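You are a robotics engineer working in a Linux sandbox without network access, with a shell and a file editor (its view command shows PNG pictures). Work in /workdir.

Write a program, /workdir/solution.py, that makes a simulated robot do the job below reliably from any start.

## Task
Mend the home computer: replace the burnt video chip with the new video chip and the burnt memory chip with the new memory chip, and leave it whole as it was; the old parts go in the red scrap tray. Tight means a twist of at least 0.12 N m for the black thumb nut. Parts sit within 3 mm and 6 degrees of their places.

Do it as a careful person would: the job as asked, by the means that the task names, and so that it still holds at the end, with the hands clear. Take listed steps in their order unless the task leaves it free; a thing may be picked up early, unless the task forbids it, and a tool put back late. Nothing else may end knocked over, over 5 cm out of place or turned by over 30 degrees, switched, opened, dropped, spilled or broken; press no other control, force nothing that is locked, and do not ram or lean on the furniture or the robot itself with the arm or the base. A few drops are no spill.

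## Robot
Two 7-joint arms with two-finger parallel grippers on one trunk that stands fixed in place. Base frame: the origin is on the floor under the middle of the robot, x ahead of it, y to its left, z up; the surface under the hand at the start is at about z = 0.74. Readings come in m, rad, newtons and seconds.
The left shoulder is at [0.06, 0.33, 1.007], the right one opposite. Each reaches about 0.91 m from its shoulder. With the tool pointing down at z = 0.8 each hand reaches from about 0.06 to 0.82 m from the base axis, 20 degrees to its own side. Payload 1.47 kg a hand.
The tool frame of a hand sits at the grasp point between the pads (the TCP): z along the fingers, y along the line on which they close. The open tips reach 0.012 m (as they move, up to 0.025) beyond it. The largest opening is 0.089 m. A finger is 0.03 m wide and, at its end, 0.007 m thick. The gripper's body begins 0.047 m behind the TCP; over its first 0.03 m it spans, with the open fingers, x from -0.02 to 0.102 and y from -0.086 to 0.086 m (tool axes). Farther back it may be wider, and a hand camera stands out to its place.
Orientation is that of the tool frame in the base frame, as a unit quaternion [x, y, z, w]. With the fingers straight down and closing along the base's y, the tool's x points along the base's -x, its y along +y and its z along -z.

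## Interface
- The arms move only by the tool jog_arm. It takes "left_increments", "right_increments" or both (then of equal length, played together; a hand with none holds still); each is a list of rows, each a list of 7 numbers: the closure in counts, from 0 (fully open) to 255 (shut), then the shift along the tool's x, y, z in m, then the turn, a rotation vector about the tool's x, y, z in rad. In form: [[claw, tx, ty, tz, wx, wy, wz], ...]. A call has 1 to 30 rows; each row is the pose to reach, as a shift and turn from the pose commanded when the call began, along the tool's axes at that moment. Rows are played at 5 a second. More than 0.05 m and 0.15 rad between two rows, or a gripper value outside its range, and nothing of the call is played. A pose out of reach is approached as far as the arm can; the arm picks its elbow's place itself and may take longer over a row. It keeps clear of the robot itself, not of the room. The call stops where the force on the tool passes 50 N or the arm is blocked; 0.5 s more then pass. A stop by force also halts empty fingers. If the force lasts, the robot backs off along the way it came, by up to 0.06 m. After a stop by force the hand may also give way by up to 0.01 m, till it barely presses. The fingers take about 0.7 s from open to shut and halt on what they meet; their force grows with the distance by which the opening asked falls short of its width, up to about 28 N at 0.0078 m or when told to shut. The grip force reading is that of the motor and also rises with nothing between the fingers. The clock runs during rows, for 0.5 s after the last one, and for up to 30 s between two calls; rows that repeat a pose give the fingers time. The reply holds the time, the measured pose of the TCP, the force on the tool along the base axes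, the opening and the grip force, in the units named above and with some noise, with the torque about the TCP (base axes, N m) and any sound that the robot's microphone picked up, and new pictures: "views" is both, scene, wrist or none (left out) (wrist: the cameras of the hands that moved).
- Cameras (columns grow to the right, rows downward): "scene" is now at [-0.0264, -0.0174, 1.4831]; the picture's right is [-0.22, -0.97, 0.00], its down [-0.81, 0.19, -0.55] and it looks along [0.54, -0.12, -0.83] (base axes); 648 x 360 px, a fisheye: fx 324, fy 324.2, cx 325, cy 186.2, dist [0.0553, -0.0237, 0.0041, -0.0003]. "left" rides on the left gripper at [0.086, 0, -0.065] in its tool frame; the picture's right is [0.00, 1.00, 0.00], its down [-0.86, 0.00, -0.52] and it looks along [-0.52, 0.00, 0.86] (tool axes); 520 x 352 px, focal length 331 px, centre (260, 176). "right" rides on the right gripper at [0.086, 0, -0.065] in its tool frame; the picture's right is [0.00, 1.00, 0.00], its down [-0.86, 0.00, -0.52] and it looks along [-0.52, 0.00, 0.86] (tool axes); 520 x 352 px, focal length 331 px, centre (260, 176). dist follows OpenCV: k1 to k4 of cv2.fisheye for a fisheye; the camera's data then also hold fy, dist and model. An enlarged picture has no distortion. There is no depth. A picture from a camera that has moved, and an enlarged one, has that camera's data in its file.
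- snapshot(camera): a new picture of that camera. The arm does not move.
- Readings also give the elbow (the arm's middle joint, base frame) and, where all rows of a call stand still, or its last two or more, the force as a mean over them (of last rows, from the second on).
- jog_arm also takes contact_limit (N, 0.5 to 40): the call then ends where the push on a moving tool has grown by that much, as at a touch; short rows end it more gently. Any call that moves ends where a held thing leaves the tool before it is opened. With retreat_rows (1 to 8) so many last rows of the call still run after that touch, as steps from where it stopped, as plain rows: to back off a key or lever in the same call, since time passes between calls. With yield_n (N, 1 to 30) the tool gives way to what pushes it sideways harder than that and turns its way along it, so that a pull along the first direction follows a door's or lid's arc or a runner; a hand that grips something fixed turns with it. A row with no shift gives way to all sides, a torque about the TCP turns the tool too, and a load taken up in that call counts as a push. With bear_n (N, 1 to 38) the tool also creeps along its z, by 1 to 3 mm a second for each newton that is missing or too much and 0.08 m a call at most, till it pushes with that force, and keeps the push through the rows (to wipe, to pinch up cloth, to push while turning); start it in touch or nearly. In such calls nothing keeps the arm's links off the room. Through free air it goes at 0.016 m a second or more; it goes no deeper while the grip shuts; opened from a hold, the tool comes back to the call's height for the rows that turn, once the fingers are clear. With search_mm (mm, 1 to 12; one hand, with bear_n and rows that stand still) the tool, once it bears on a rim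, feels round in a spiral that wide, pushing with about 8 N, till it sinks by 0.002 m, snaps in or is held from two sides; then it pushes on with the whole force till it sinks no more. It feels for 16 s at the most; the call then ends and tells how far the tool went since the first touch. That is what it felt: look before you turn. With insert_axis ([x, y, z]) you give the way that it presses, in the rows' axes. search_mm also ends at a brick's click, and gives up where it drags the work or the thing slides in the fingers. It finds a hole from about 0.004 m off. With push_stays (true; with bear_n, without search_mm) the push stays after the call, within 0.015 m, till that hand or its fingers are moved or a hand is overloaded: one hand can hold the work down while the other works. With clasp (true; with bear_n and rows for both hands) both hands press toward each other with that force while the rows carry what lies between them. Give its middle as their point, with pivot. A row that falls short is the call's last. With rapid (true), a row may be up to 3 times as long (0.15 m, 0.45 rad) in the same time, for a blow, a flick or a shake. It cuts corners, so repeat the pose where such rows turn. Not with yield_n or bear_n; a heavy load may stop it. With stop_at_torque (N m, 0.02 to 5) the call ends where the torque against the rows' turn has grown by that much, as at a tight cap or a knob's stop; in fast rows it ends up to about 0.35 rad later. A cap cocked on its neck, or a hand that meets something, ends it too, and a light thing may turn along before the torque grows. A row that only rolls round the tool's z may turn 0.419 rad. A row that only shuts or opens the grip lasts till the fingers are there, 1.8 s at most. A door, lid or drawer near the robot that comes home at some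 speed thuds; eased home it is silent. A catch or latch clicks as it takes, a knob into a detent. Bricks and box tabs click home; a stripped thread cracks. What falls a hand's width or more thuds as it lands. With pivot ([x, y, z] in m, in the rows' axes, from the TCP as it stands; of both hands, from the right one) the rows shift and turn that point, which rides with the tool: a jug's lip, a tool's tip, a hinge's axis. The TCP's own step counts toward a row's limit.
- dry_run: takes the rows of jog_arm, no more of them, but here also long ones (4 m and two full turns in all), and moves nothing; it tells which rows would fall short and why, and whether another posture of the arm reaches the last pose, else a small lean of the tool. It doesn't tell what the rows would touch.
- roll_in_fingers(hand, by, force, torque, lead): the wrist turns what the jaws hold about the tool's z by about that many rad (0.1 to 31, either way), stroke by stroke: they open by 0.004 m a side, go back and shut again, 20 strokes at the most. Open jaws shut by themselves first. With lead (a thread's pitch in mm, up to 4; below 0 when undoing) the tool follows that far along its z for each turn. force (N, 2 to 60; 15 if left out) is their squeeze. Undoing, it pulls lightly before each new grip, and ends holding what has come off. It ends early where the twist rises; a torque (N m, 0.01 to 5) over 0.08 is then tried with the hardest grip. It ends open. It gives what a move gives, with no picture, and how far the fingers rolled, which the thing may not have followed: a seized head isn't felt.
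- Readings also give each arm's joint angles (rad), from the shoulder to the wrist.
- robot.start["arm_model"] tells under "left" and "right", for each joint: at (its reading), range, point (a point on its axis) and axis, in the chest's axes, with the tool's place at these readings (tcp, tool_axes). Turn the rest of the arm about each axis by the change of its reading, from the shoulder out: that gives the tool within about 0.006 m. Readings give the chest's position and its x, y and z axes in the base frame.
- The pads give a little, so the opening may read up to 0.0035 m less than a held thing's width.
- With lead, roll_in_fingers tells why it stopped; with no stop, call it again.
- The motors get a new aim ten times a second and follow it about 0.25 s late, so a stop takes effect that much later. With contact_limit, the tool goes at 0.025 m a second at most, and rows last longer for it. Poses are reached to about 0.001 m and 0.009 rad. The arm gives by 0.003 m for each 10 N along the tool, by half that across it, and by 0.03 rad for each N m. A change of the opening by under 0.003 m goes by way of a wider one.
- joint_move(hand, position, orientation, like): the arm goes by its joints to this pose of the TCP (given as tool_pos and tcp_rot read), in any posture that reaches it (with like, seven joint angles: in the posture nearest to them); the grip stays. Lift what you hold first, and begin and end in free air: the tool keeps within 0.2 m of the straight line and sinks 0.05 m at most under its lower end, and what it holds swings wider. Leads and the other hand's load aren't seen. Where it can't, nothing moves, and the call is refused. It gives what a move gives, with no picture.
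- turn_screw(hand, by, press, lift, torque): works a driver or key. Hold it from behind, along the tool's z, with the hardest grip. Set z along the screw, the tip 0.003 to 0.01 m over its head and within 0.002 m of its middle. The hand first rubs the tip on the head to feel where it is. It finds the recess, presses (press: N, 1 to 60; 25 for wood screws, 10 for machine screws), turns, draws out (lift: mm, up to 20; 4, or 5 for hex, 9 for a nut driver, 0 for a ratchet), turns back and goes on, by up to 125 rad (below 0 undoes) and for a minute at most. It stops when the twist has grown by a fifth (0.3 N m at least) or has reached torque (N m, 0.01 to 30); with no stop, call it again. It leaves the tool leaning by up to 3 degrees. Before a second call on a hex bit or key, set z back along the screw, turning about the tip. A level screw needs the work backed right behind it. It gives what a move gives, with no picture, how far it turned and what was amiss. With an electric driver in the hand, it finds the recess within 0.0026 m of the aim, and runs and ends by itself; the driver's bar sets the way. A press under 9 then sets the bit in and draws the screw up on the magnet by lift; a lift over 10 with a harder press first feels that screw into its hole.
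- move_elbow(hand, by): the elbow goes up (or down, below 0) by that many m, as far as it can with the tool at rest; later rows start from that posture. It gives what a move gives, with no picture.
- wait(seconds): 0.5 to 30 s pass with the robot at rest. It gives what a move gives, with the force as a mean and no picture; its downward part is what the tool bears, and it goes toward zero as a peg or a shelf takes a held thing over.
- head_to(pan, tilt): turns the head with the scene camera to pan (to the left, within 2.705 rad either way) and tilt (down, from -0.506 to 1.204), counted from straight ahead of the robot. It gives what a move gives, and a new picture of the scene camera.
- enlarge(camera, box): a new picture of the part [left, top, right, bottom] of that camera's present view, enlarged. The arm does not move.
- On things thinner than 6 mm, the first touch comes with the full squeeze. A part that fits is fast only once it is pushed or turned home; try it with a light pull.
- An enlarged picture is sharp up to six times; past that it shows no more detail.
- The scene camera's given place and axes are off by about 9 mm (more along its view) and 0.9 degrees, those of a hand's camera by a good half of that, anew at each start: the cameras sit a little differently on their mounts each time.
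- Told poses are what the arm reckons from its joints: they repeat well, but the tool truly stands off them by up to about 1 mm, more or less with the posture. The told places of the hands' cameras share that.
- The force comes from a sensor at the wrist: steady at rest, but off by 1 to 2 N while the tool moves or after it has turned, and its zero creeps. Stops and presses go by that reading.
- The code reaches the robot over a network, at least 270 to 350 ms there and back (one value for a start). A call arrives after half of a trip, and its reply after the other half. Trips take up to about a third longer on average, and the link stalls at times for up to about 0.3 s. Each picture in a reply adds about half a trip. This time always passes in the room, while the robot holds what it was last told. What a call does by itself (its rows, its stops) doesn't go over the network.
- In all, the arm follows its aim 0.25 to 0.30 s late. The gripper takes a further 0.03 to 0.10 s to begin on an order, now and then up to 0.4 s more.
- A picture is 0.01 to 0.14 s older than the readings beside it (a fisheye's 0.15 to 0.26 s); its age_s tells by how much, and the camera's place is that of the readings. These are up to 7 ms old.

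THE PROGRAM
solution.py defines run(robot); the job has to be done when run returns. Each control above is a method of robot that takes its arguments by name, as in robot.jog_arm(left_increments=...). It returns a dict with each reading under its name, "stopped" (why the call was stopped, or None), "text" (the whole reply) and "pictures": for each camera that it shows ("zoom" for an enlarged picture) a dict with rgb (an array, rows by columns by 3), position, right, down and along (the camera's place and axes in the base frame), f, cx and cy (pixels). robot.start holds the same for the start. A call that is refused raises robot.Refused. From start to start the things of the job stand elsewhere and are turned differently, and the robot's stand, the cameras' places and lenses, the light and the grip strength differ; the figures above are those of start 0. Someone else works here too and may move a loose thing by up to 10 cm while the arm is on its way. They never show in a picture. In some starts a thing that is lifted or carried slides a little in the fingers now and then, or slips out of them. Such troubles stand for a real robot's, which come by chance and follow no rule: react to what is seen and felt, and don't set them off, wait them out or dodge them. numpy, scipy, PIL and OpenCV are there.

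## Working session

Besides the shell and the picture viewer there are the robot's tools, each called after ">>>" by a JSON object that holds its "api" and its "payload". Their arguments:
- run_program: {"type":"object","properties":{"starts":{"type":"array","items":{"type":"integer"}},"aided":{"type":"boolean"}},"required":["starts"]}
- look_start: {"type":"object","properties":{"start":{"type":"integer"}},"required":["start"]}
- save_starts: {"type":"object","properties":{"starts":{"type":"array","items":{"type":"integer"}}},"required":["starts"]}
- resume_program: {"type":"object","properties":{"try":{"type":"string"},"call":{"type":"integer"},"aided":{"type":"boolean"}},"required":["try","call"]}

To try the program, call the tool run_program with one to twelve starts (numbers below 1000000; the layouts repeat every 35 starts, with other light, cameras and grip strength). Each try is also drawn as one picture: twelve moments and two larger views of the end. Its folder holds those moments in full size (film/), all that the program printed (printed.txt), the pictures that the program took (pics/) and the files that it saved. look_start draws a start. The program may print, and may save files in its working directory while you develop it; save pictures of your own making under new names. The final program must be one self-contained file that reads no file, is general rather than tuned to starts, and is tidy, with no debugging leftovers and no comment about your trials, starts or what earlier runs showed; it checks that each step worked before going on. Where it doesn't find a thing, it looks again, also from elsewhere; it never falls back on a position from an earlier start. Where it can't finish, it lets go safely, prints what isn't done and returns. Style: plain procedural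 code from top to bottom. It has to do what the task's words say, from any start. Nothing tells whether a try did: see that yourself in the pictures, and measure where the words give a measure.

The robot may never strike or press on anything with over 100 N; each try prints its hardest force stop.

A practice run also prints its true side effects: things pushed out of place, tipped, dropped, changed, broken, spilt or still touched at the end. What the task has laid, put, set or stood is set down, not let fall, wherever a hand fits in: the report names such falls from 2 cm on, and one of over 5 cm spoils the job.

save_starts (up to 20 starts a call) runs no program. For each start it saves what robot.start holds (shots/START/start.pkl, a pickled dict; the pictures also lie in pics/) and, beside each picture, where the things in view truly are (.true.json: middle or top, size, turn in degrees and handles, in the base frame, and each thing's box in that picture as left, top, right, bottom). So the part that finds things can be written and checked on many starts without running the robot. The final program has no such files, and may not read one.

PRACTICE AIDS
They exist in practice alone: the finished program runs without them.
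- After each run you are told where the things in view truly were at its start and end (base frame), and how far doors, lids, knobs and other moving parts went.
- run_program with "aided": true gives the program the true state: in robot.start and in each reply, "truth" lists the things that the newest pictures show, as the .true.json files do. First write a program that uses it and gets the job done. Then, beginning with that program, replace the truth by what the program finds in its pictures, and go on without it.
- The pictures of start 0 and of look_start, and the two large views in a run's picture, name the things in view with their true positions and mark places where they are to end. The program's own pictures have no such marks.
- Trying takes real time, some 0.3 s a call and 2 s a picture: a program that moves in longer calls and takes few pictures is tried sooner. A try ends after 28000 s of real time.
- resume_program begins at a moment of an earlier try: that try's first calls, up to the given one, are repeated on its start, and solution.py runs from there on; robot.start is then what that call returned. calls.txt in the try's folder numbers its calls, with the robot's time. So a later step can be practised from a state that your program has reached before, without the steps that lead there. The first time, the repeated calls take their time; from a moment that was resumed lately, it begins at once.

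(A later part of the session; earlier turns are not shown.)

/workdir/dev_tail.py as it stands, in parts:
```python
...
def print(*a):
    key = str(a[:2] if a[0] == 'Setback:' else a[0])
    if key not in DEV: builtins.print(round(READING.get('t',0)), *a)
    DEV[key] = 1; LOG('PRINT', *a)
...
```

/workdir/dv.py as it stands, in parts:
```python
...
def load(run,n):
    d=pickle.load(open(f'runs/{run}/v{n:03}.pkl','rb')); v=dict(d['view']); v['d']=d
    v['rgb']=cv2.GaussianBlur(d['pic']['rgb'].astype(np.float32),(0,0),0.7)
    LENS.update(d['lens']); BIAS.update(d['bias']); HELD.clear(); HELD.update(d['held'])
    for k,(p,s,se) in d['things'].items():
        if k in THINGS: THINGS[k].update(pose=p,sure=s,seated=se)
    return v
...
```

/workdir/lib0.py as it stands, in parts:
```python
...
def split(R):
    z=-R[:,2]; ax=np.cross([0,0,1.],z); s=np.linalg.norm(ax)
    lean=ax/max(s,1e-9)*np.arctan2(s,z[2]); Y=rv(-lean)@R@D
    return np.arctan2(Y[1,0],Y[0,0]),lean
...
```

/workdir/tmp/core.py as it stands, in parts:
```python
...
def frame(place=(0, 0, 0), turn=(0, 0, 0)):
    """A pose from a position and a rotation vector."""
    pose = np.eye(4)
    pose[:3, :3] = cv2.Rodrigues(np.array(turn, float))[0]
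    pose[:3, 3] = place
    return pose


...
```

>>> {"api": "run_program", "payload": {"starts": [210,213,216,219,222,225,228,231,234,237,240,243]}}

```text
start 210: the program ran to its end; ended at 1352 s after 660 calls; force stops 0; side effects: none; picture: runs/038_start210/film.png
truly, at the start (base frame, m): tin shield middle [0.665, 0.018, 0.777], turned -90.0 degrees; new video chip middle [0.53, -0.008, 0.745], turned -166.0 degrees; new memory chip middle [0.854, 0.099, 0.75], turned -134.0 degrees; sound chip middle [0.627, -0.096, 0.758], turned -90.0 degrees; system chip middle [0.663, -0.096, 0.758], turned -90.0 degrees; black thumb nut middle [0.713, 0.08, 0.791], turned -90.0 degrees; black thumb nut middle [0.713, -0.044, 0.791], turned -90.0 degrees; black thumb nut middle [0.617, -0.044, 0.791], turned -90.0 degrees; scrap top [0.814, -0.099, 0.744], turned -6.0 degrees; control panel middle [0.69, -0.285, 0.753], turned 0.0 degrees; panel rest middle [0.69, -0.285, 0.746], turned 0.0 degrees; arcade stick case middle [0.665, -0.53, 0.771], turned -90.0 degrees; lever unit middle [0.825, -0.405, 0.781], turned -90.0 degrees; dust washer middle [0.86, -0.325, 0.751], turned 90.0 degrees; washer stand middle [0.86, -0.325, 0.747], turned 90.0 degrees; encoder board middle [0.825, -0.505, 0.745], turned -90.0 degrees
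truly, at the end (base frame, m): tin shield middle [0.666, 0.018, 0.777], turned -90.0 degrees; new video chip middle [0.701, 0.022, 0.758], turned -90.0 degrees; sound chip middle [0.627, -0.096, 0.758], turned -90.0 degrees; system chip middle [0.663, -0.096, 0.758], turned -90.0 degrees; black thumb nut middle [0.713, -0.044, 0.791], turned -159.0 degrees; black thumb nut middle [0.617, -0.044, 0.791], turned 108.0 degrees; scrap top [0.815, -0.099, 0.744], turned -6.0 degrees; arcade stick case middle [0.665, -0.53, 0.771], turned -90.0 degrees; yellow cloth middle [0.663, 0.555, 0.76], its own corners [[0.559, 0.598, 0.75], [0.601, 0.516, 0.741], [0.716, 0.466, 0.741], [0.685, 0.623, 0.742]], 23% lying open; folded black t-shirt middle [0.492, 0.841, 0.775], turned -89.0 degrees; thumb nut middle [0.825, -0.64, 0.748], turned 90.0 degrees; encoder board middle [0.825, -0.505, 0.745], turned -90.0 degrees; stall tray middle [0.555, 0.845, 0.754], turned -90.0 degrees; lever unit middle [0.825, -0.405, 0.781], turned -90.0 degrees; sticker box middle [0.815, 0.76, 0.755], turned -95.0 degrees; control panel middle [0.69, -0.285, 0.753], turned 0.0 degrees
Setback: the fingers missed the shield
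Setback: the near nut slipped out of the fingers
Both chips are replaced and the computer is shut again.

start 213: the program ran to its end; ended at 1392 s after 675 calls; force stops 0; side effects: none; picture: runs/038_start213/film.png
truly, at the start (base frame, m): tin shield middle [0.565, 0.018, 0.777], turned -90.0 degrees; new video chip middle [0.696, 0.074, 0.748], turned 123.0 degrees; new memory chip middle [0.385, -0.014, 0.745], turned 155.0 degrees; sound chip middle [0.527, -0.096, 0.758], turned -90.0 degrees; system chip middle [0.563, -0.096, 0.758], turned -90.0 degrees; black thumb nut middle [0.613, 0.08, 0.791], turned -90.0 degrees; black thumb nut middle [0.613, -0.044, 0.791], turned -90.0 degrees; black thumb nut middle [0.517, -0.044, 0.791], turned -90.0 degrees; scrap top [0.74, -0.085, 0.744], turned -90.0 degrees; control panel middle [0.59, -0.285, 0.753], turned 0.0 degrees; panel rest middle [0.59, -0.285, 0.746], turned 0.0 degrees; arcade stick case middle [0.565, -0.53, 0.771], turned -90.0 degrees
truly, at the end (base frame, m): tin shield middle [0.566, 0.019, 0.777], turned -90.0 degrees; new memory chip middle [0.53, 0.024, 0.758], turned -90.0 degrees; sound chip middle [0.527, -0.096, 0.758], turned -90.0 degrees; system chip middle [0.563, -0.096, 0.758], turned -90.0 degrees; black thumb nut middle [0.613, -0.044, 0.791], turned 28.0 degrees; black thumb nut middle [0.517, -0.044, 0.791], turned 113.0 degrees; burnt video chip middle [0.74, -0.103, 0.749], turned -120.0 degrees; scrap top [0.74, -0.085, 0.744], turned -90.0 degrees; yellow cloth middle [0.563, 0.555, 0.76], its own corners [[0.459, 0.598, 0.75], [0.501, 0.516, 0.741], [0.616, 0.466, 0.741], [0.585, 0.623, 0.742]], 23% lying open; arcade stick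 case middle [0.565, -0.53, 0.771], turned -90.0 degrees; thumb nut middle [0.725, -0.585, 0.748], turned 90.0 degrees; thumb nut middle [0.725, -0.64, 0.748], turned 90.0 degrees; encoder board middle [0.725, -0.505, 0.745], turned -90.0 degrees; shaft sleeve middle [0.78, -0.56, 0.759], turned 90.0 degrees; ball top middle [0.785, -0.63, 0.756], turned 90.0 degrees; sticker box middle [0.715, 0.76, 0.755], turned -95.0 degrees
Both chips are replaced and the computer is shut again.

start 216: the program ran to its end; ended at 1329 s after 655 calls; force stops 0; side effects: none; picture: runs/038_start216/film.png
truly, at the start (base frame, m): tin shield middle [0.565, -0.082, 0.777], turned -90.0 degrees; new video chip middle [0.797, -0.069, 0.745], turned -82.0 degrees; new memory chip middle [0.699, -0.008, 0.752], turned 112.0 degrees; sound chip middle [0.527, -0.196, 0.758], turned -90.0 degrees; system chip middle [0.563, -0.196, 0.758], turned -90.0 degrees; black thumb nut middle [0.613, -0.02, 0.791], turned -90.0 degrees; black thumb nut middle [0.613, -0.144, 0.791], turned -90.0 degrees; black thumb nut middle [0.517, -0.144, 0.791], turned -90.0 degrees; scrap top [0.699, -0.223, 0.744], turned -86.0 degrees; control panel middle [0.59, -0.385, 0.753], turned 0.0 degrees; panel rest middle [0.59, -0.385, 0.746], turned 0.0 degrees
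truly, at the end (base frame, m): tin shield middle [0.565, -0.082, 0.777], turned -90.0 degrees; sound chip middle [0.527, -0.196, 0.758], turned -90.0 degrees; system chip middle [0.563, -0.196, 0.758], turned -90.0 degrees; black thumb nut middle [0.613, -0.144, 0.791], turned 160.0 degrees; black thumb nut middle [0.517, -0.144, 0.791], turned 116.0 degrees; burnt video chip middle [0.695, -0.203, 0.749], turned -126.0 degrees; scrap top [0.699, -0.223, 0.744], turned -86.0 degrees; arcade stick case middle [0.565, -0.63, 0.771], turned -90.0 degrees; yellow cloth middle [0.563, 0.455, 0.76], its own corners [[0.459, 0.498, 0.75], [0.501, 0.416, 0.741], [0.616, 0.366, 0.741], [0.585, 0.523, 0.742]], 23% lying open; encoder board middle [0.725, -0.605, 0.745], turned -90.0 degrees; lever unit middle [0.725, -0.505, 0.781], turned -90.0 degrees; sticker box middle [0.715, 0.66, 0.755], turned -95.0 degrees; control panel middle [0.59, -0.385, 0.753], turned 0.0 degrees; thumb nut middle [0.725, -0.685, 0.748], turned 90.0 degrees; stall tray middle [0.455, 0.745, 0.754], turned -90.0 degrees; folded black t-shirt middle [0.392, 0.74, 0.775], turned -89.0 degrees
Setback: the far left nut slipped out of the fingers
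Both chips are replaced and the computer is shut again.

start 219: the program ran to its end; ended at 1493 s after 747 calls; force stops 0; side effects: none; picture: runs/038_start219/film.png
truly, at the start (base frame, m): tin shield middle [0.615, -0.032, 0.777], turned -90.0 degrees; new video chip middle [0.82, -0.017, 0.748], turned -89.0 degrees; new memory chip middle [0.719, 0.172, 0.745], turned -60.0 degrees; sound chip middle [0.577, -0.146, 0.758], turned -90.0 degrees; system chip middle [0.613, -0.146, 0.758], turned -90.0 degrees; black thumb nut middle [0.663, 0.03, 0.791], turned -90.0 degrees; black thumb nut middle [0.663, -0.094, 0.791], turned -90.0 degrees; black thumb nut middle [0.567, -0.094, 0.791], turned -90.0 degrees; scrap top [0.79, -0.135, 0.744], turned -90.0 degrees
truly, at the end (base frame, m): tin shield middle [0.615, -0.032, 0.777], turned -90.0 degrees; sound chip middle [0.577, -0.146, 0.758], turned -90.0 degrees; system chip middle [0.613, -0.146, 0.758], turned -90.0 degrees; black thumb nut middle [0.663, -0.094, 0.791], turned 167.0 degrees; black thumb nut middle [0.567, -0.094, 0.791], turned 130.0 degrees; burnt video chip middle [0.782, -0.154, 0.749], turned -120.0 degrees; scrap top [0.79, -0.135, 0.744], turned -90.0 degrees; arcade stick case middle [0.615, -0.58, 0.771], turned -90.0 degrees; yellow cloth middle [0.613, 0.505, 0.76], its own corners [[0.509, 0.548, 0.75], [0.552, 0.466, 0.741], [0.666, 0.416, 0.741], [0.635, 0.572, 0.742]], 23% lying open; folded black t-shirt middle [0.442, 0.79, 0.775], turned -89.0 degrees; encoder board middle [0.775, -0.555, 0.745], turned -90.0 degrees; thumb nut middle [0.775, -0.635, 0.748], turned 90.0 degrees; stall tray middle [0.505, 0.795, 0.754], turned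 -90.0 degrees; folded black t-shirt middle [0.452, 0.794, 0.754], turned -91.0 degrees; thumb nut middle [0.775, -0.69, 0.748], turned 90.0 degrees; lever unit middle [0.775, -0.455, 0.781], turned -90.0 degrees
Setback: the clock board needs a better grip
Setback: the clock board slipped out of the fingers
Setback: the shield slipped out of the fingers
Both chips are replaced and the computer is shut again.

start 222: the program ran to its end; ended at 1259 s after 606 calls; force stops 0; side effects: none; picture: runs/038_start222/film.png
truly, at the start (base frame, m): tin shield middle [0.665, 0.068, 0.777], turned -90.0 degrees; new video chip middle [0.767, -0.093, 0.745], turned -85.0 degrees; new memory chip middle [0.764, 0.199, 0.745], turned -91.0 degrees; sound chip middle [0.627, -0.046, 0.758], turned -90.0 degrees; system chip middle [0.663, -0.046, 0.758], turned -90.0 degrees; black thumb nut middle [0.713, 0.13, 0.791], turned -90.0 degrees; black thumb nut middle [0.713, 0.006, 0.791], turned -90.0 degrees; black thumb nut middle [0.617, 0.006, 0.791], turned -90.0 degrees; scrap top [0.84, -0.035, 0.744], turned -90.0 degrees; control panel middle [0.69, -0.235, 0.753], turned 0.0 degrees; panel rest middle [0.69, -0.235, 0.746], turned 0.0 degrees
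truly, at the end (base frame, m): tin shield middle [0.666, 0.068, 0.777], turned -90.0 degrees; new video chip middle [0.701, 0.072, 0.758], turned -90.0 degrees; sound chip middle [0.627, -0.046, 0.758], turned -90.0 degrees; system chip middle [0.663, -0.046, 0.758], turned -90.0 degrees; black thumb nut middle [0.713, 0.13, 0.791], turned -115.0 degrees; black thumb nut middle [0.713, 0.006, 0.791], turned -21.0 degrees; black thumb nut middle [0.617, 0.006, 0.791], turned -140.0 degrees; scrap top [0.84, -0.035, 0.744], turned -90.0 degrees; yellow cloth middle [0.663, 0.605, 0.76], its own corners [[0.559, 0.648, 0.75], [0.601, 0.566, 0.741], [0.716, 0.516, 0.741], [0.685, 0.673, 0.742]], 23% lying open; arcade stick case middle [0.665, -0.48, 0.771], turned -90.0 degrees; encoder board middle [0.825, -0.455, 0.745], turned -90.0 degrees; folded black t-shirt middle [0.492, 0.891, 0.775], turned -89.0 degrees; stall tray middle [0.555, 0.895, 0.754], turned -90.0 degrees; folded black t-shirt middle [0.502, 0.895, 0.754], turned -91.0 degrees; ball top middle [0.885, -0.58, 0.756], turned 90.0 degrees; lever unit middle [0.825, -0.355, 0.781], turned -90.0 degrees
Both chips are replaced and the computer is shut again.

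start 225: the program ran to its end; ended at 1265 s after 644 calls; force stops 0; side effects: none; picture: runs/038_start225/film.png
truly, at the start (base frame, m): tin shield middle [0.665, 0.068, 0.777], turned -90.0 degrees; new video chip middle [0.9, 0.196, 0.745], turned 149.0 degrees; new memory chip middle [0.705, 0.281, 0.745], turned -123.0 degrees; sound chip middle [0.627, -0.046, 0.758], turned -90.0 degrees; system chip middle [0.663, -0.046, 0.758], turned -90.0 degrees; black thumb nut middle [0.713, 0.13, 0.791], turned -90.0 degrees; black thumb nut middle [0.713, 0.006, 0.791], turned -90.0 degrees; black thumb nut middle [0.617, 0.006, 0.791], turned -90.0 degrees; scrap top [0.838, -0.019, 0.744], turned -170.0 degrees
truly, at the end (base frame, m): tin shield middle [0.665, 0.067, 0.777], turned -90.0 degrees; sound chip middle [0.627, -0.046, 0.758], turned -90.0 degrees; system chip middle [0.663, -0.046, 0.758], turned -90.0 degrees; black thumb nut middle [0.713, 0.006, 0.791], turned -21.0 degrees; black thumb nut middle [0.617, 0.006, 0.791], turned -176.0 degrees; scrap top [0.839, -0.019, 0.744], turned -170.0 degrees; yellow cloth middle [0.663, 0.605, 0.76], its own corners [[0.559, 0.648, 0.75], [0.602, 0.566, 0.741], [0.716, 0.516, 0.741], [0.685, 0.672, 0.742]], 23% lying open; arcade stick case middle [0.665, -0.48, 0.771], turned -90.0 degrees; encoder board middle [0.825, -0.455, 0.745], turned -90.0 degrees; folded black t-shirt middle [0.492, 0.89, 0.775], turned -89.0 degrees; stall tray middle [0.555, 0.895, 0.754], turned -90.0 degrees; folded black t-shirt middle [0.502, 0.894, 0.754], turned -91.0 degrees; ball top middle [0.885, -0.58, 0.756], turned 90.0 degrees; sticker box middle [0.815, 0.81, 0.755], turned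 -95.0 degrees; lever unit middle [0.825, -0.355, 0.781], turned -90.0 degrees; control panel middle [0.69, -0.235, 0.753], turned 0.0 degrees
Both chips are replaced and the computer is shut again.

start 228: the program ran to its end; ended at 1196 s after 625 calls; force stops 0; side effects: none; picture: runs/038_start228/film.png
truly, at the start (base frame, m): tin shield middle [0.615, 0.118, 0.777], turned -90.0 degrees; new video chip middle [0.714, 0.177, 0.745], turned 69.0 degrees; new memory chip middle [0.715, 0.017, 0.745], turned -106.0 degrees; sound chip middle [0.577, 0.004, 0.758], turned -90.0 degrees; system chip middle [0.613, 0.004, 0.758], turned -90.0 degrees; black thumb nut middle [0.663, 0.18, 0.791], turned -90.0 degrees; black thumb nut middle [0.663, 0.056, 0.791], turned -90.0 degrees; black thumb nut middle [0.567, 0.056, 0.791], turned -90.0 degrees; scrap top [0.79, 0.015, 0.744], turned -90.0 degrees; control panel middle [0.64, -0.185, 0.753], turned 0.0 degrees; panel rest middle [0.64, -0.185, 0.746], turned 0.0 degrees; arcade stick case middle [0.615, -0.43, 0.771], turned -90.0 degrees
truly, at the end (base frame, m): tin shield middle [0.615, 0.118, 0.777], turned -90.0 degrees; new memory chip middle [0.58, 0.124, 0.758], turned -91.0 degrees; sound chip middle [0.577, 0.004, 0.758], turned -90.0 degrees; system chip middle [0.613, 0.004, 0.758], turned -90.0 degrees; black thumb nut middle [0.663, 0.18, 0.791], turned 156.0 degrees; black thumb nut middle [0.663, 0.056, 0.791], turned -141.0 degrees; black thumb nut middle [0.567, 0.056, 0.791], turned 154.0 degrees; burnt video chip middle [0.791, -0.014, 0.749], turned -46.0 degrees; scrap top [0.79, 0.015, 0.744], turned -90.0 degrees; yellow cloth middle [0.613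, 0.655, 0.76], its own corners [[0.509, 0.698, 0.75], [0.551, 0.616, 0.741], [0.666, 0.566, 0.741], [0.635, 0.723, 0.742]], 23% lying open; arcade stick case middle [0.615, -0.43, 0.771], turned -90.0 degrees; thumb nut middle [0.775, -0.54, 0.748], turned 90.0 degrees; ball top middle [0.835, -0.53, 0.756], turned 90.0 degrees; encoder board middle [0.775, -0.405, 0.745], turned -90.0 degrees; sticker box middle [0.765, 0.86, 0.755], turned -95.0 degrees; lever unit middle [0.775, -0.305, 0.781], turned -90.0 degrees
Both chips are replaced and the computer is shut again.

start 231: the program ran to its end; ended at 1304 s after 630 calls; force stops 0; side effects: none; picture: runs/038_start231/film.png
truly, at the start (base frame, m): tin shield middle [0.665, 0.018, 0.777], turned -90.0 degrees; new video chip middle [0.831, 0.094, 0.753], turned 130.0 degrees; new memory chip middle [0.773, -0.052, 0.745], turned 94.0 degrees; sound chip middle [0.627, -0.096, 0.758], turned -90.0 degrees; system chip middle [0.663, -0.096, 0.758], turned -90.0 degrees; black thumb nut middle [0.713, 0.08, 0.791], turned -90.0 degrees; black thumb nut middle [0.713, -0.044, 0.791], turned -90.0 degrees; black thumb nut middle [0.617, -0.044, 0.791], turned -90.0 degrees; scrap top [0.84, -0.085, 0.744], turned -90.0 degrees; control panel middle [0.69, -0.285, 0.753], turned 0.0 degrees; panel rest middle [0.69, -0.285, 0.746], turned 0.0 degrees
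truly, at the end (base frame, m): tin shield middle [0.665, 0.018, 0.777], turned -90.0 degrees; new memory chip middle [0.63, 0.024, 0.758], turned -90.0 degrees; sound chip middle [0.627, -0.096, 0.758], turned -90.0 degrees; system chip middle [0.663, -0.096, 0.758], turned -90.0 degrees; black thumb nut middle [0.713, -0.044, 0.791], turned -163.0 degrees; black thumb nut middle [0.617, -0.044, 0.791], turned 127.0 degrees; burnt video chip middle [0.841, -0.111, 0.749], turned -166.0 degrees; scrap top [0.84, -0.085, 0.744], turned -90.0 degrees; yellow cloth middle [0.663, 0.555, 0.76], its own corners [[0.559, 0.598, 0.75], [0.601, 0.516, 0.741], [0.716, 0.466, 0.741], [0.685, 0.623, 0.742]], 23% lying open; arcade stick case middle [0.665, -0.53, 0.771], turned -90.0 degrees; folded black t-shirt middle [0.492, 0.841, 0.775], turned -89.0 degrees; folded black t-shirt middle [0.502, 0.845, 0.754], turned -91.0 degrees; stall tray middle [0.555, 0.845, 0.754], turned -90.0 degrees; encoder board middle [0.825, -0.505, 0.745], turned -90.0 degrees; lever unit middle [0.825, -0.405, 0.781], turned -90.0 degrees; sticker box middle [0.815, 0.76, 0.755], turned -95.0 degrees
Setback: the new video chip slipped out of the fingers
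Both chips are replaced and the computer is shut again.

start 234: the program ran to its end; ended at 1171 s after 562 calls; force stops 0; side effects: none; picture: runs/038_start234/film.png
truly, at the start (base frame, m): tin shield middle [0.565, -0.032, 0.777], turned -90.0 degrees; new video chip middle [0.42, 0.005, 0.745], turned -43.0 degrees; new memory chip middle [0.434, -0.084, 0.745], turned 33.0 degrees; sound chip middle [0.527, -0.146, 0.758], turned -90.0 degrees; system chip middle [0.563, -0.146, 0.758], turned -90.0 degrees; black thumb nut middle [0.613, 0.03, 0.791], turned -90.0 degrees; black thumb nut middle [0.613, -0.094, 0.791], turned -90.0 degrees; black thumb nut middle [0.517, -0.094, 0.791], turned -90.0 degrees; scrap top [0.74, -0.135, 0.744], turned -90.0 degrees; control panel middle [0.59, -0.335, 0.753], turned 0.0 degrees; panel rest middle [0.59, -0.335, 0.746], turned 0.0 degrees; dust washer middle [0.76, -0.375, 0.751], turned 90.0 degrees; washer stand middle [0.76, -0.375, 0.747], turned 90.0 degrees; lever unit middle [0.725, -0.455, 0.781], turned -90.0 degrees; red scrap tray middle [0.74, -0.135, 0.751], turned -90.0 degrees; arcade stick case middle [0.565, -0.58, 0.771], turned -90.0 degrees
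truly, at the end (base frame, m): tin shield middle [0.565, -0.032, 0.777], turned -90.0 degrees; new video chip middle [0.601, -0.028, 0.758], turned -90.0 degrees; new memory chip middle [0.53, -0.026, 0.758], turned -90.0 degrees; sound chip middle [0.527, -0.146, 0.758], turned -90.0 degrees; system chip middle [0.563, -0.146, 0.758], turned -90.0 degrees; black thumb nut middle [0.613, -0.094, 0.791], turned 20.0 degrees; black thumb nut middle [0.517, -0.094, 0.791], turned -20.0 degrees; burnt video chip middle [0.74, -0.109, 0.749], turned -135.0 degrees; scrap top [0.74, -0.135, 0.744], turned -90.0 degrees; arcade stick case middle [0.565, -0.58, 0.771], turned -90.0 degrees; yellow cloth middle [0.563, 0.505, 0.76], its own corners [[0.459, 0.548, 0.75], [0.501, 0.466, 0.741], [0.616, 0.416, 0.741], [0.585, 0.573, 0.742]], 23% lying open; encoder board middle [0.725, -0.555, 0.745], turned -90.0 degrees; thumb nut middle [0.725, -0.635, 0.748], turned 90.0 degrees; sticker box middle [0.715, 0.71, 0.755], turned -95.0 degrees; lever unit middle [0.725, -0.455, 0.781], turned -90.0 degrees; thumb nut middle [0.725, -0.69, 0.748], turned 90.0 degrees
Both chips are replaced and the computer is shut again.

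start 237: the program ran to its end; ended at 1164 s after 590 calls; force stops 0; side effects: none; picture: runs/038_start237/film.png
truly, at the start (base frame, m): tin shield middle [0.565, 0.018, 0.777], turned -90.0 degrees; new video chip middle [0.775, 0.159, 0.745], turned -71.0 degrees; new memory chip middle [0.414, -0.076, 0.745], turned -164.0 degrees; sound chip middle [0.527, -0.096, 0.758], turned -90.0 degrees; system chip middle [0.563, -0.096, 0.758], turned -90.0 degrees; black thumb nut middle [0.613, 0.08, 0.791], turned -90.0 degrees; black thumb nut middle [0.613, -0.044, 0.791], turned -90.0 degrees; black thumb nut middle [0.517, -0.044, 0.791], turned -90.0 degrees; scrap top [0.749, -0.072, 0.744], turned 94.0 degrees; chip pad middle [0.74, 0.055, 0.744], turned -90.0 degrees; control panel middle [0.59, -0.285, 0.753], turned 0.0 degrees; panel rest middle [0.59, -0.285, 0.746], turned 0.0 degrees
truly, at the end (base frame, m): tin shield middle [0.565, 0.017, 0.777], turned -90.0 degrees; new memory chip middle [0.53, 0.024, 0.758], turned -90.0 degrees; sound chip middle [0.527, -0.096, 0.758], turned -90.0 degrees; system chip middle [0.563, -0.096, 0.758], turned -90.0 degrees; black thumb nut middle [0.613, -0.044, 0.791], turned -143.0 degrees; black thumb nut middle [0.517, -0.044, 0.791], turned 157.0 degrees; burnt video chip middle [0.746, -0.045, 0.749], turned -120.0 degrees; scrap top [0.749, -0.072, 0.744], turned 94.0 degrees; yellow cloth middle [0.563, 0.555, 0.76], its own corners [[0.459, 0.598, 0.75], [0.502, 0.516, 0.741], [0.616, 0.466, 0.741], [0.585, 0.622, 0.742]], 23% lying open; arcade stick case middle [0.565, -0.53, 0.771], turned -90.0 degrees; thumb nut middle [0.725, -0.585, 0.748], turned 90.0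 degrees; thumb nut middle [0.725, -0.64, 0.748], turned 90.0 degrees; encoder board middle [0.725, -0.505, 0.745], turned -90.0 degrees; ball top middle [0.785, -0.63, 0.756], turned 90.0 degrees; lever unit middle [0.725, -0.405, 0.781], turned -90.0 degrees; stall tray middle [0.455, 0.845, 0.754], turned -90.0 degrees
Both chips are replaced and the computer is shut again.

start 240: the program ran to its end; ended at 1171 s after 575 calls; force stops 0; side effects: none; picture: runs/038_start240/film.png
truly, at the start (base frame, m): tin shield middle [0.615, 0.068, 0.777], turned -90.0 degrees; new video chip middle [0.573, 0.238, 0.745], turned -82.0 degrees; new memory chip middle [0.637, 0.278, 0.745], turned -158.0 degrees; sound chip middle [0.577, -0.046, 0.758], turned -90.0 degrees; system chip middle [0.613, -0.046, 0.758], turned -90.0 degrees; black thumb nut middle [0.663, 0.13, 0.791], turned -90.0 degrees; black thumb nut middle [0.663, 0.006, 0.791], turned -90.0 degrees; black thumb nut middle [0.567, 0.006, 0.791], turned -90.0 degrees; scrap top [0.79, -0.035, 0.744], turned -90.0 degrees; control panel middle [0.64, -0.235, 0.753], turned 0.0 degrees; panel rest middle [0.64, -0.235, 0.746], turned 0.0 degrees
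truly, at the end (base frame, m): tin shield middle [0.615, 0.068, 0.777], turned -90.0 degrees; new video chip middle [0.651, 0.072, 0.758], turned -90.0 degrees; sound chip middle [0.577, -0.046, 0.758], turned -90.0 degrees; system chip middle [0.613, -0.046, 0.758], turned -90.0 degrees; black thumb nut middle [0.663, 0.13, 0.791], turned -160.0 degrees; black thumb nut middle [0.663, 0.006, 0.791], turned -69.0 degrees; black thumb nut middle [0.567, 0.006, 0.791], turned -137.0 degrees; burnt video chip middle [0.791, -0.052, 0.749], turned -150.0 degrees; scrap top [0.79, -0.035, 0.744], turned -90.0 degrees; yellow cloth middle [0.613, 0.605, 0.76], its own corners [[0.509, 0.648, 0.75], [0.551, 0.566, 0.741], [0.666, 0.516, 0.741], [0.635, 0.673, 0.742]], 23% lying open; arcade stick case middle [0.615, -0.48, 0.771], turned -90.0 degrees; thumb nut middle [0.775, -0.59, 0.748], turned 90.0 degrees; thumb nut middle [0.775, -0.535, 0.748], turned 90.0 degrees; encoder board middle [0.775, -0.455, 0.745], turned -90.0 degrees; ball top middle [0.835, -0.58, 0.756], turned 90.0 degrees; lever unit middle [0.775, -0.355, 0.781], turned -90.0 degrees
Both chips are replaced and the computer is shut again.

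start 243: the program ran to its end; ended at 1494 s after 755 calls; force stops 0; side effects: none; picture: runs/038_start243/film.png
truly, at the start (base frame, m): tin shield middle [0.665, 0.118, 0.777], turned -90.0 degrees; new video chip middle [0.779, 0.219, 0.745], turned 79.0 degrees; new memory chip middle [0.903, 0.222, 0.745], turned -144.0 degrees; sound chip middle [0.627, 0.004, 0.758], turned -90.0 degrees; system chip middle [0.663, 0.004, 0.758], turned -90.0 degrees; black thumb nut middle [0.713, 0.18, 0.791], turned -90.0 degrees; black thumb nut middle [0.713, 0.056, 0.791], turned -90.0 degrees; black thumb nut middle [0.617, 0.056, 0.791], turned -90.0 degrees; scrap top [0.84, 0.015, 0.744], turned -90.0 degrees
truly, at the end (base frame, m): tin shield middle [0.666, 0.117, 0.777], turned -90.0 degrees; sound chip middle [0.627, 0.004, 0.758], turned -90.0 degrees; system chip middle [0.663, 0.004, 0.758], turned -90.0 degrees; black thumb nut middle [0.713, 0.056, 0.791], turned -116.0 degrees; black thumb nut middle [0.617, 0.056, 0.791], turned -172.0 degrees; burnt video chip middle [0.845, 0.032, 0.749], turned -29.0 degrees; scrap top [0.841, 0.015, 0.744], turned -90.0 degrees; yellow cloth middle [0.663, 0.655, 0.76], its own corners [[0.559, 0.698, 0.75], [0.602, 0.616, 0.741], [0.716, 0.566, 0.741], [0.685, 0.722, 0.742]], 23% lying open; arcade stick case middle [0.665, -0.43, 0.771], turned -90.0 degrees; encoder board middle [0.825, -0.405, 0.745], turned -90.0 degrees; ball top middle [0.885, -0.53, 0.756], turned 90.0 degrees; stall tray middle [0.555, 0.945, 0.754], turned -90.0 degrees; sticker box middle [0.815, 0.86, 0.755], turned -95.0 degrees; lever unit middle [0.825, -0.305, 0.781], turned -90.0 degrees
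Setback: the new memory chip slipped out of the fingers
Setback: the far left nut slipped out of the fingers
Setback: no grip reaches the far left nut
Setback: the fingers missed the far left nut
Both chips are replaced and the computer is shut again.
```

```bash
cd /workdir; ls runs/038_start210 runs/038_start210/film; ls runs/038_start210/pics | tail -12; ls runs/038_start210/pics | wc -l; tail -30 runs/038_start210/calls.txt | cut -c1-220; cat verify.py
```

```text
runs/038_start210:
calls.txt
film
film.png
pics
printed.txt
solution.py

runs/038_start210/film:
00_0s.png
01_41s.png
02_90s.png
03_150s.png
04_243s.png
05_336s.png
06_494s.png
07_681s.png
08_841s.png
09_943s.png
10_1165s.png
11_1352s.png
649_zoom.json
649_zoom.png
653_zoom.json
653_zoom.png
667_zoom.json
667_zoom.png
670_zoom.json
670_zoom.png
682_zoom.json
682_zoom.png
717_zoom.json
717_zoom.png
144
631 1266.9 s jog_arm
632 1268.0 s jog_arm
633 1269.3 s jog_arm
634 1270.4 s jog_arm
635 1273.5 s jog_arm
636 1278.2 s jog_arm
637 1281.7 s jog_arm
638 1286.3 s jog_arm
639 1289.9 s jog_arm
640 1294.5 s jog_arm
641 1298.0 s jog_arm
642 1302.6 s jog_arm
643 1306.1 s jog_arm
644 1311.0 s jog_arm
645 1314.5 s jog_arm
646 1319.2 s jog_arm
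647 1322.6 s jog_arm
648 1327.5 s jog_arm
649 1330.4 s jog_arm
650 1333.9 s jog_arm
651 1335.7 s jog_arm
652 1337.0 s jog_arm
653 1338.3 s jog_arm
654 1339.3 s jog_arm
655 1340.6 s jog_arm
656 1341.8 s jog_arm
657 1345.2 s jog_arm
658 1346.5 s wait
659 1346.8 s enlarge
660 1351.3 s jog_arm
# verify.py batch : last picture of every fitting/scrapping step, nut torques
exec(open('dv.py').read())
import re
ims=[]
for d in sorted(glob.glob('runs/%s*'%sys.argv[1])):
    run=d.split('/')[1]; step=None; last={}; res={}
    for l in open(d+'/log.txt'):
        m=re.search(r'>>> (\w+) (.*) call',l)
        if m: step=(m[1],m[2])
        m=re.search(r'sight view(\d+)',l)
        if m and step: last[step]=int(m[1])
        if 'screw_on' in l: res[step[1]]=float(l.split()[0])
    snd=' '.join(w for l in open(d+'/moves.txt') for w in re.findall(r'snap|pop|thud|crack|click',l))
    print(run[9:],snd,'|',*[l.split()[2][0]+l.split()[-1][:5] for l in open(d+'/log.txt') if ' tighten ' in l],'press',open(d+'/log.txt').read().count('press_home'))
    for k in [('fit','new video chip'),('fit','heat sink'),('fit','new memory chip'),('fit','clock board'),('scrap','burnt memory chip'),('fit','far left nut'),('fit','far right nut'),('fit','near nut')]:
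        im=cv2.resize(draw(load(run,last[k])),(180,120),interpolation=cv2.INTER_AREA) if k in last else np.zeros((120,180,3),'u1')
        if k[1]=='new video chip': cv2.putText(im,run[9:],(2,14),0,0.5,(0,255,255),2)
        ims.append(im)
grid(ims,8)
```

```bash
cd /workdir && cat runs/038_start210/pics/717_zoom.json; cat > verify2.py <<'E'
# verify2.py batch : from the pictures alone: chips in sockets, covers, tray, nuts
import sys,glob,json,cv2,numpy as np
rows=[]
for d in sorted(glob.glob('runs/%s*'%sys.argv[1]))[int(sys.argv[2]):int(sys.argv[3])]:
    P=[]
    for f in sorted(glob.glob(d+'/pics/*_zoom.json'),key=lambda f:int(f.split('/')[-1].split('_')[0])):
        j=json.load(open(f))
        if j['position'][2]>1.3: continue
        im=cv2.imread(f[:-4]+'png'); h,w=im.shape[:2]
        ray=np.array(j['along'])+np.array(j['right'])*(w/2-j['cx'])/j['f']+np.array(j['down'])*(h/2-j['cy'])/j['f']
        P.append((im,np.array(j['position']),ray,j['f']))
    at=lambda p,z:(p[1]+p[2]*(z-p[1][2])/p[2][2])[:2]
    c=at(P[-1],0.791)+[0.048,0.062]
    c=np.array([round((c[0]-.015)/.05)*.05+.015,round((c[1]-.018)/.05)*.05+.018])
    def hits(dx,dy,z,r=0.012): return [i for i,p in enumerate(P) if np.linalg.norm(at(p,z)-c-(dx,dy))<r]
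    def ends(I): return [i for i in I if i+1 not in I]
    v=ends(hits(.036,.004,.765,.02)); m=ends(hits(-.035,.006,.765,.02))
    red=lambda im:((im[...,2]>1.8*im[...,1].astype(float))&(im[...,2]>1.8*im[...,0].astype(float))).mean()
    t=[i for i,p in enumerate(P) if red(p[0])>0.3]
    sel=v[-2:]+m[-2:]+t[-1:]+[hits(dx,dy,.791)[-1] for dx,dy in ((.048,.062),(.048,-.062),(-.048,-.062))]
    print(d,c,sel)
    ims=[cv2.resize((255*(P[i][0]/255.)**.75).astype('u1'),(225,152),interpolation=cv2.INTER_AREA) for i in sel]
    cv2.putText(ims[0],d.split('start')[1],(2,14),0,0.5,(0,255,255),2)
    rows.append(np.hstack(ims+[0*ims[0]]*(8-len(ims))))
cv2.imwrite(sys.argv[4],np.vstack(rows))
E
python3 verify2.py 038 0 6 tmp/a.png; python3 verify2.py 038 6 12 tmp/b.png
```

```text
{"position": [0.6159, 0.0406, 0.9184], "right": [1.0, 0.0084, 0.0013], "down": [0.0066, -0.8587, 0.5125], "along": [0.0054, -0.5125, -0.8588], "f": 657.5, "cx": 268.9, "cy": 145.2, "age_s": 0.112}runs/038_start210 [0.665 0.018] [9, 12, 25, 28, 15, 38, 41, 46]
runs/038_start213 [0.565 0.018] [16, 41, 32, 36, 19, 42, 45, 48]
runs/038_start216 [ 0.565 -0.082] [15, 18, 27, 30, 21, 37, 40, 43]
runs/038_start219 [ 0.615 -0.032] [26, 30, 40, 44, 33, 52, 55, 58]
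runs/038_start222 [0.665 0.068] [13, 35, 23, 27, 16, 33, 36, 39]
runs/038_start225 [0.665 0.068] [13, 16, 23, 27, 19, 33, 36, 39]
runs/038_start228 [0.615 0.118] [16, 36, 25, 28, 19, 34, 37, 40]
runs/038_start231 [0.665 0.018] [13, 16, 25, 28, 19, 34, 37, 40]
runs/038_start234 [ 0.565 -0.032] [11, 26, 21, 32, 14, 27, 30, 33]
runs/038_start237 [0.565 0.018] [14, 32, 21, 24, 17, 30, 33, 36]
runs/038_start240 [0.615 0.068] [8, 12, 22, 33, 15, 28, 31, 34]
runs/038_start243 [0.665 0.118] [11, 15, 32, 35, 18, 51, 54, 57]
```

```bash
cd /workdir && python3 - <<'E'
s=open('verify2.py').read()
s=s.replace("    v=ends(hits(.036,.004,.765,.02)); m=ends(hits(-.035,.006,.765,.02))","    lim=hits(.048,.062,.791)[-1]-4\n    v=[i for i in ends(hits(.036,.004,.765,.02)) if i<lim]; m=[i for i in ends(hits(-.035,.006,.765,.02)) if i<lim]")
open('verify2.py','w').write(s)
E
python3 verify2.py 038 0 6 tmp/a.png >/dev/null; python3 verify2.py 038 6 12 tmp/b.png > /dev/null
```

```text
(no output)
```

View /workdir/tmp/a.png

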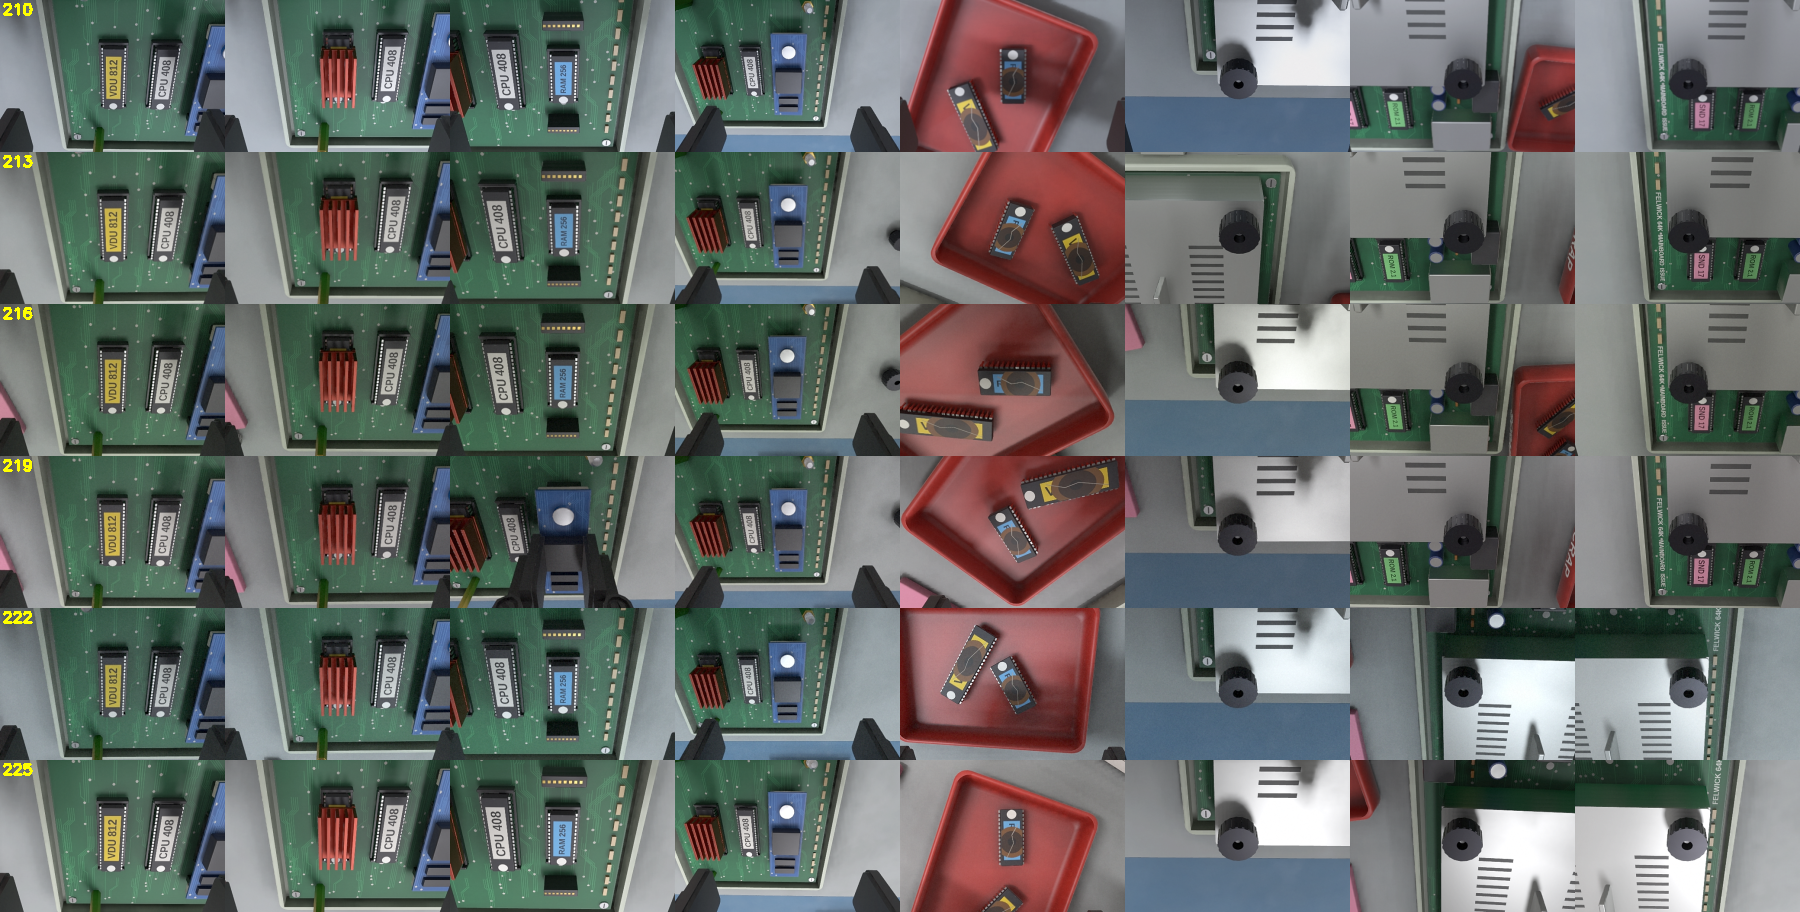

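View /workdir/tmp/b.png

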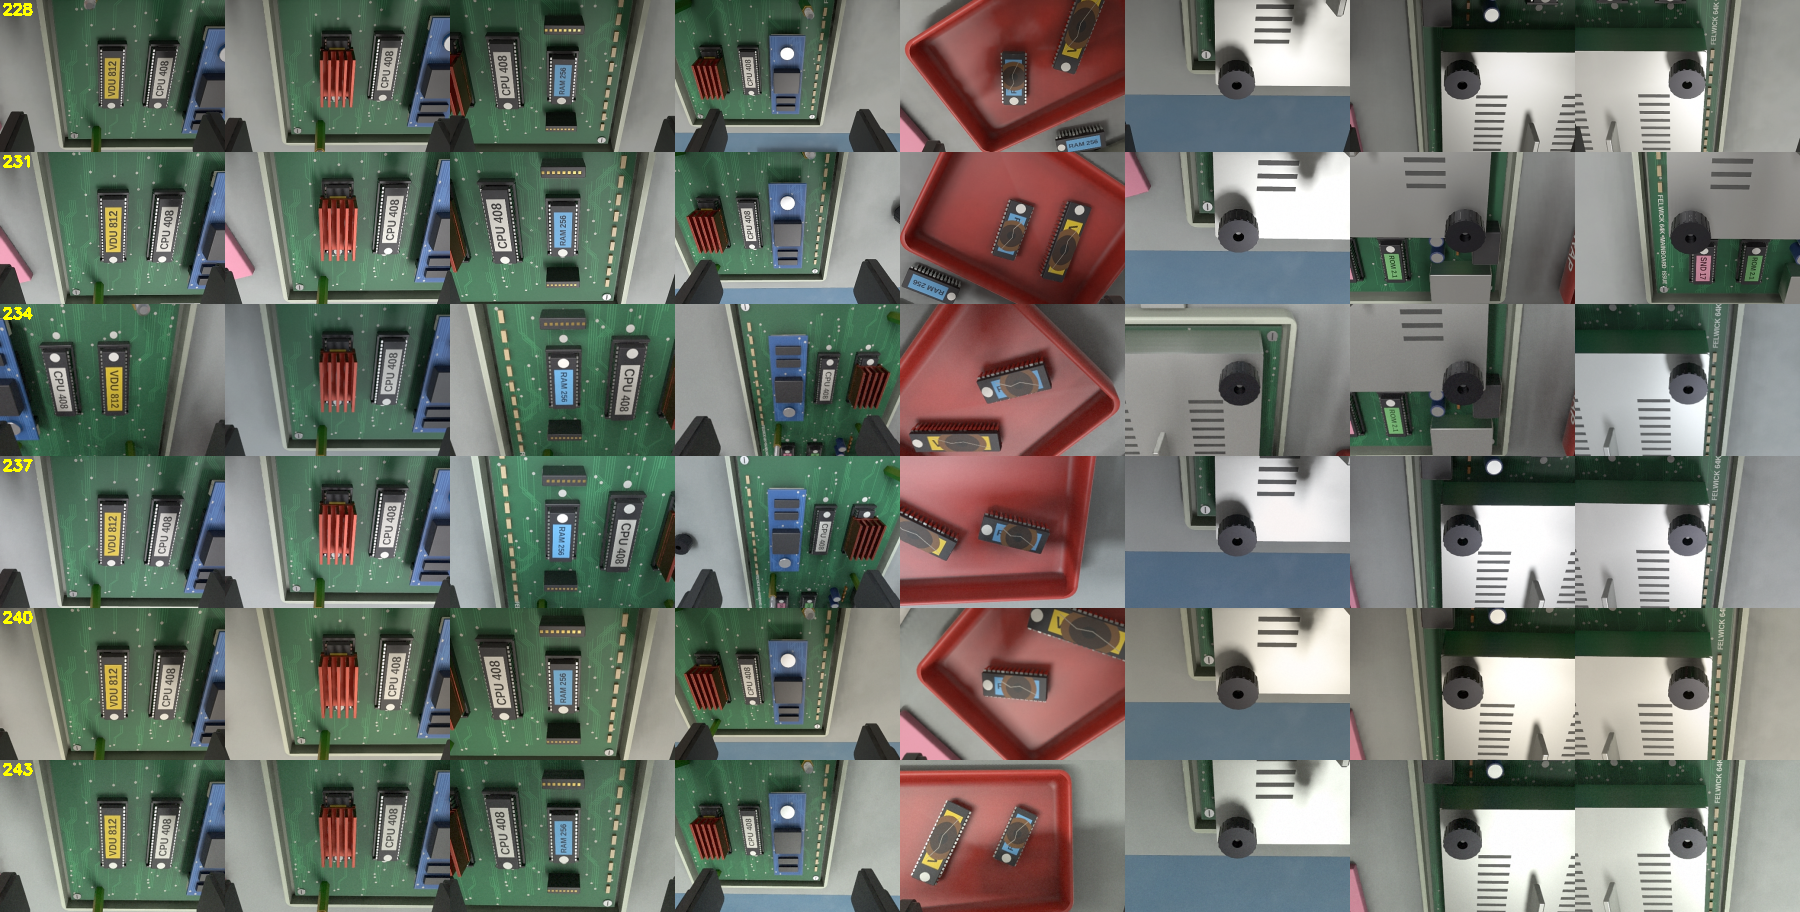

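```bash
cd /workdir && cmp solution.py keep/v038.py && cat > tmp/s.py <<'E'
import sys,glob,cv2,numpy as np,json
d=sys.argv[1]; a,b=int(sys.argv[2]),int(sys.argv[3])
fs=sorted(glob.glob(f'runs/{d}/pics/*_zoom.png'),key=lambda f:int(f.split('/')[-1].split('_')[0]))
fs=[f for f in fs if json.load(open(f[:-3]+'json'))['position'][2]<1.3][a:b]
ims=[]
for f in fs:
    im=cv2.resize((255*(cv2.imread(f)/255.)**.75).astype('u1'),(300,203),interpolation=cv2.INTER_AREA); cv2.putText(im,f.split('/')[-1][:3],(2,14),0,0.5,(0,255,255),2); ims.append(im)
ims+=[0*ims[0]]*(-len(ims)%5)
cv2.imwrite(sys.argv[4],np.vstack([np.hstack(ims[i:i+5]) for i in range(0,len(ims),5)]))
E
python3 tmp/s.py 038_start219 35 50 tmp/a.png; python3 tmp/s.py 038_start243 38 53 tmp/b.png
```

```text
(no output)
```

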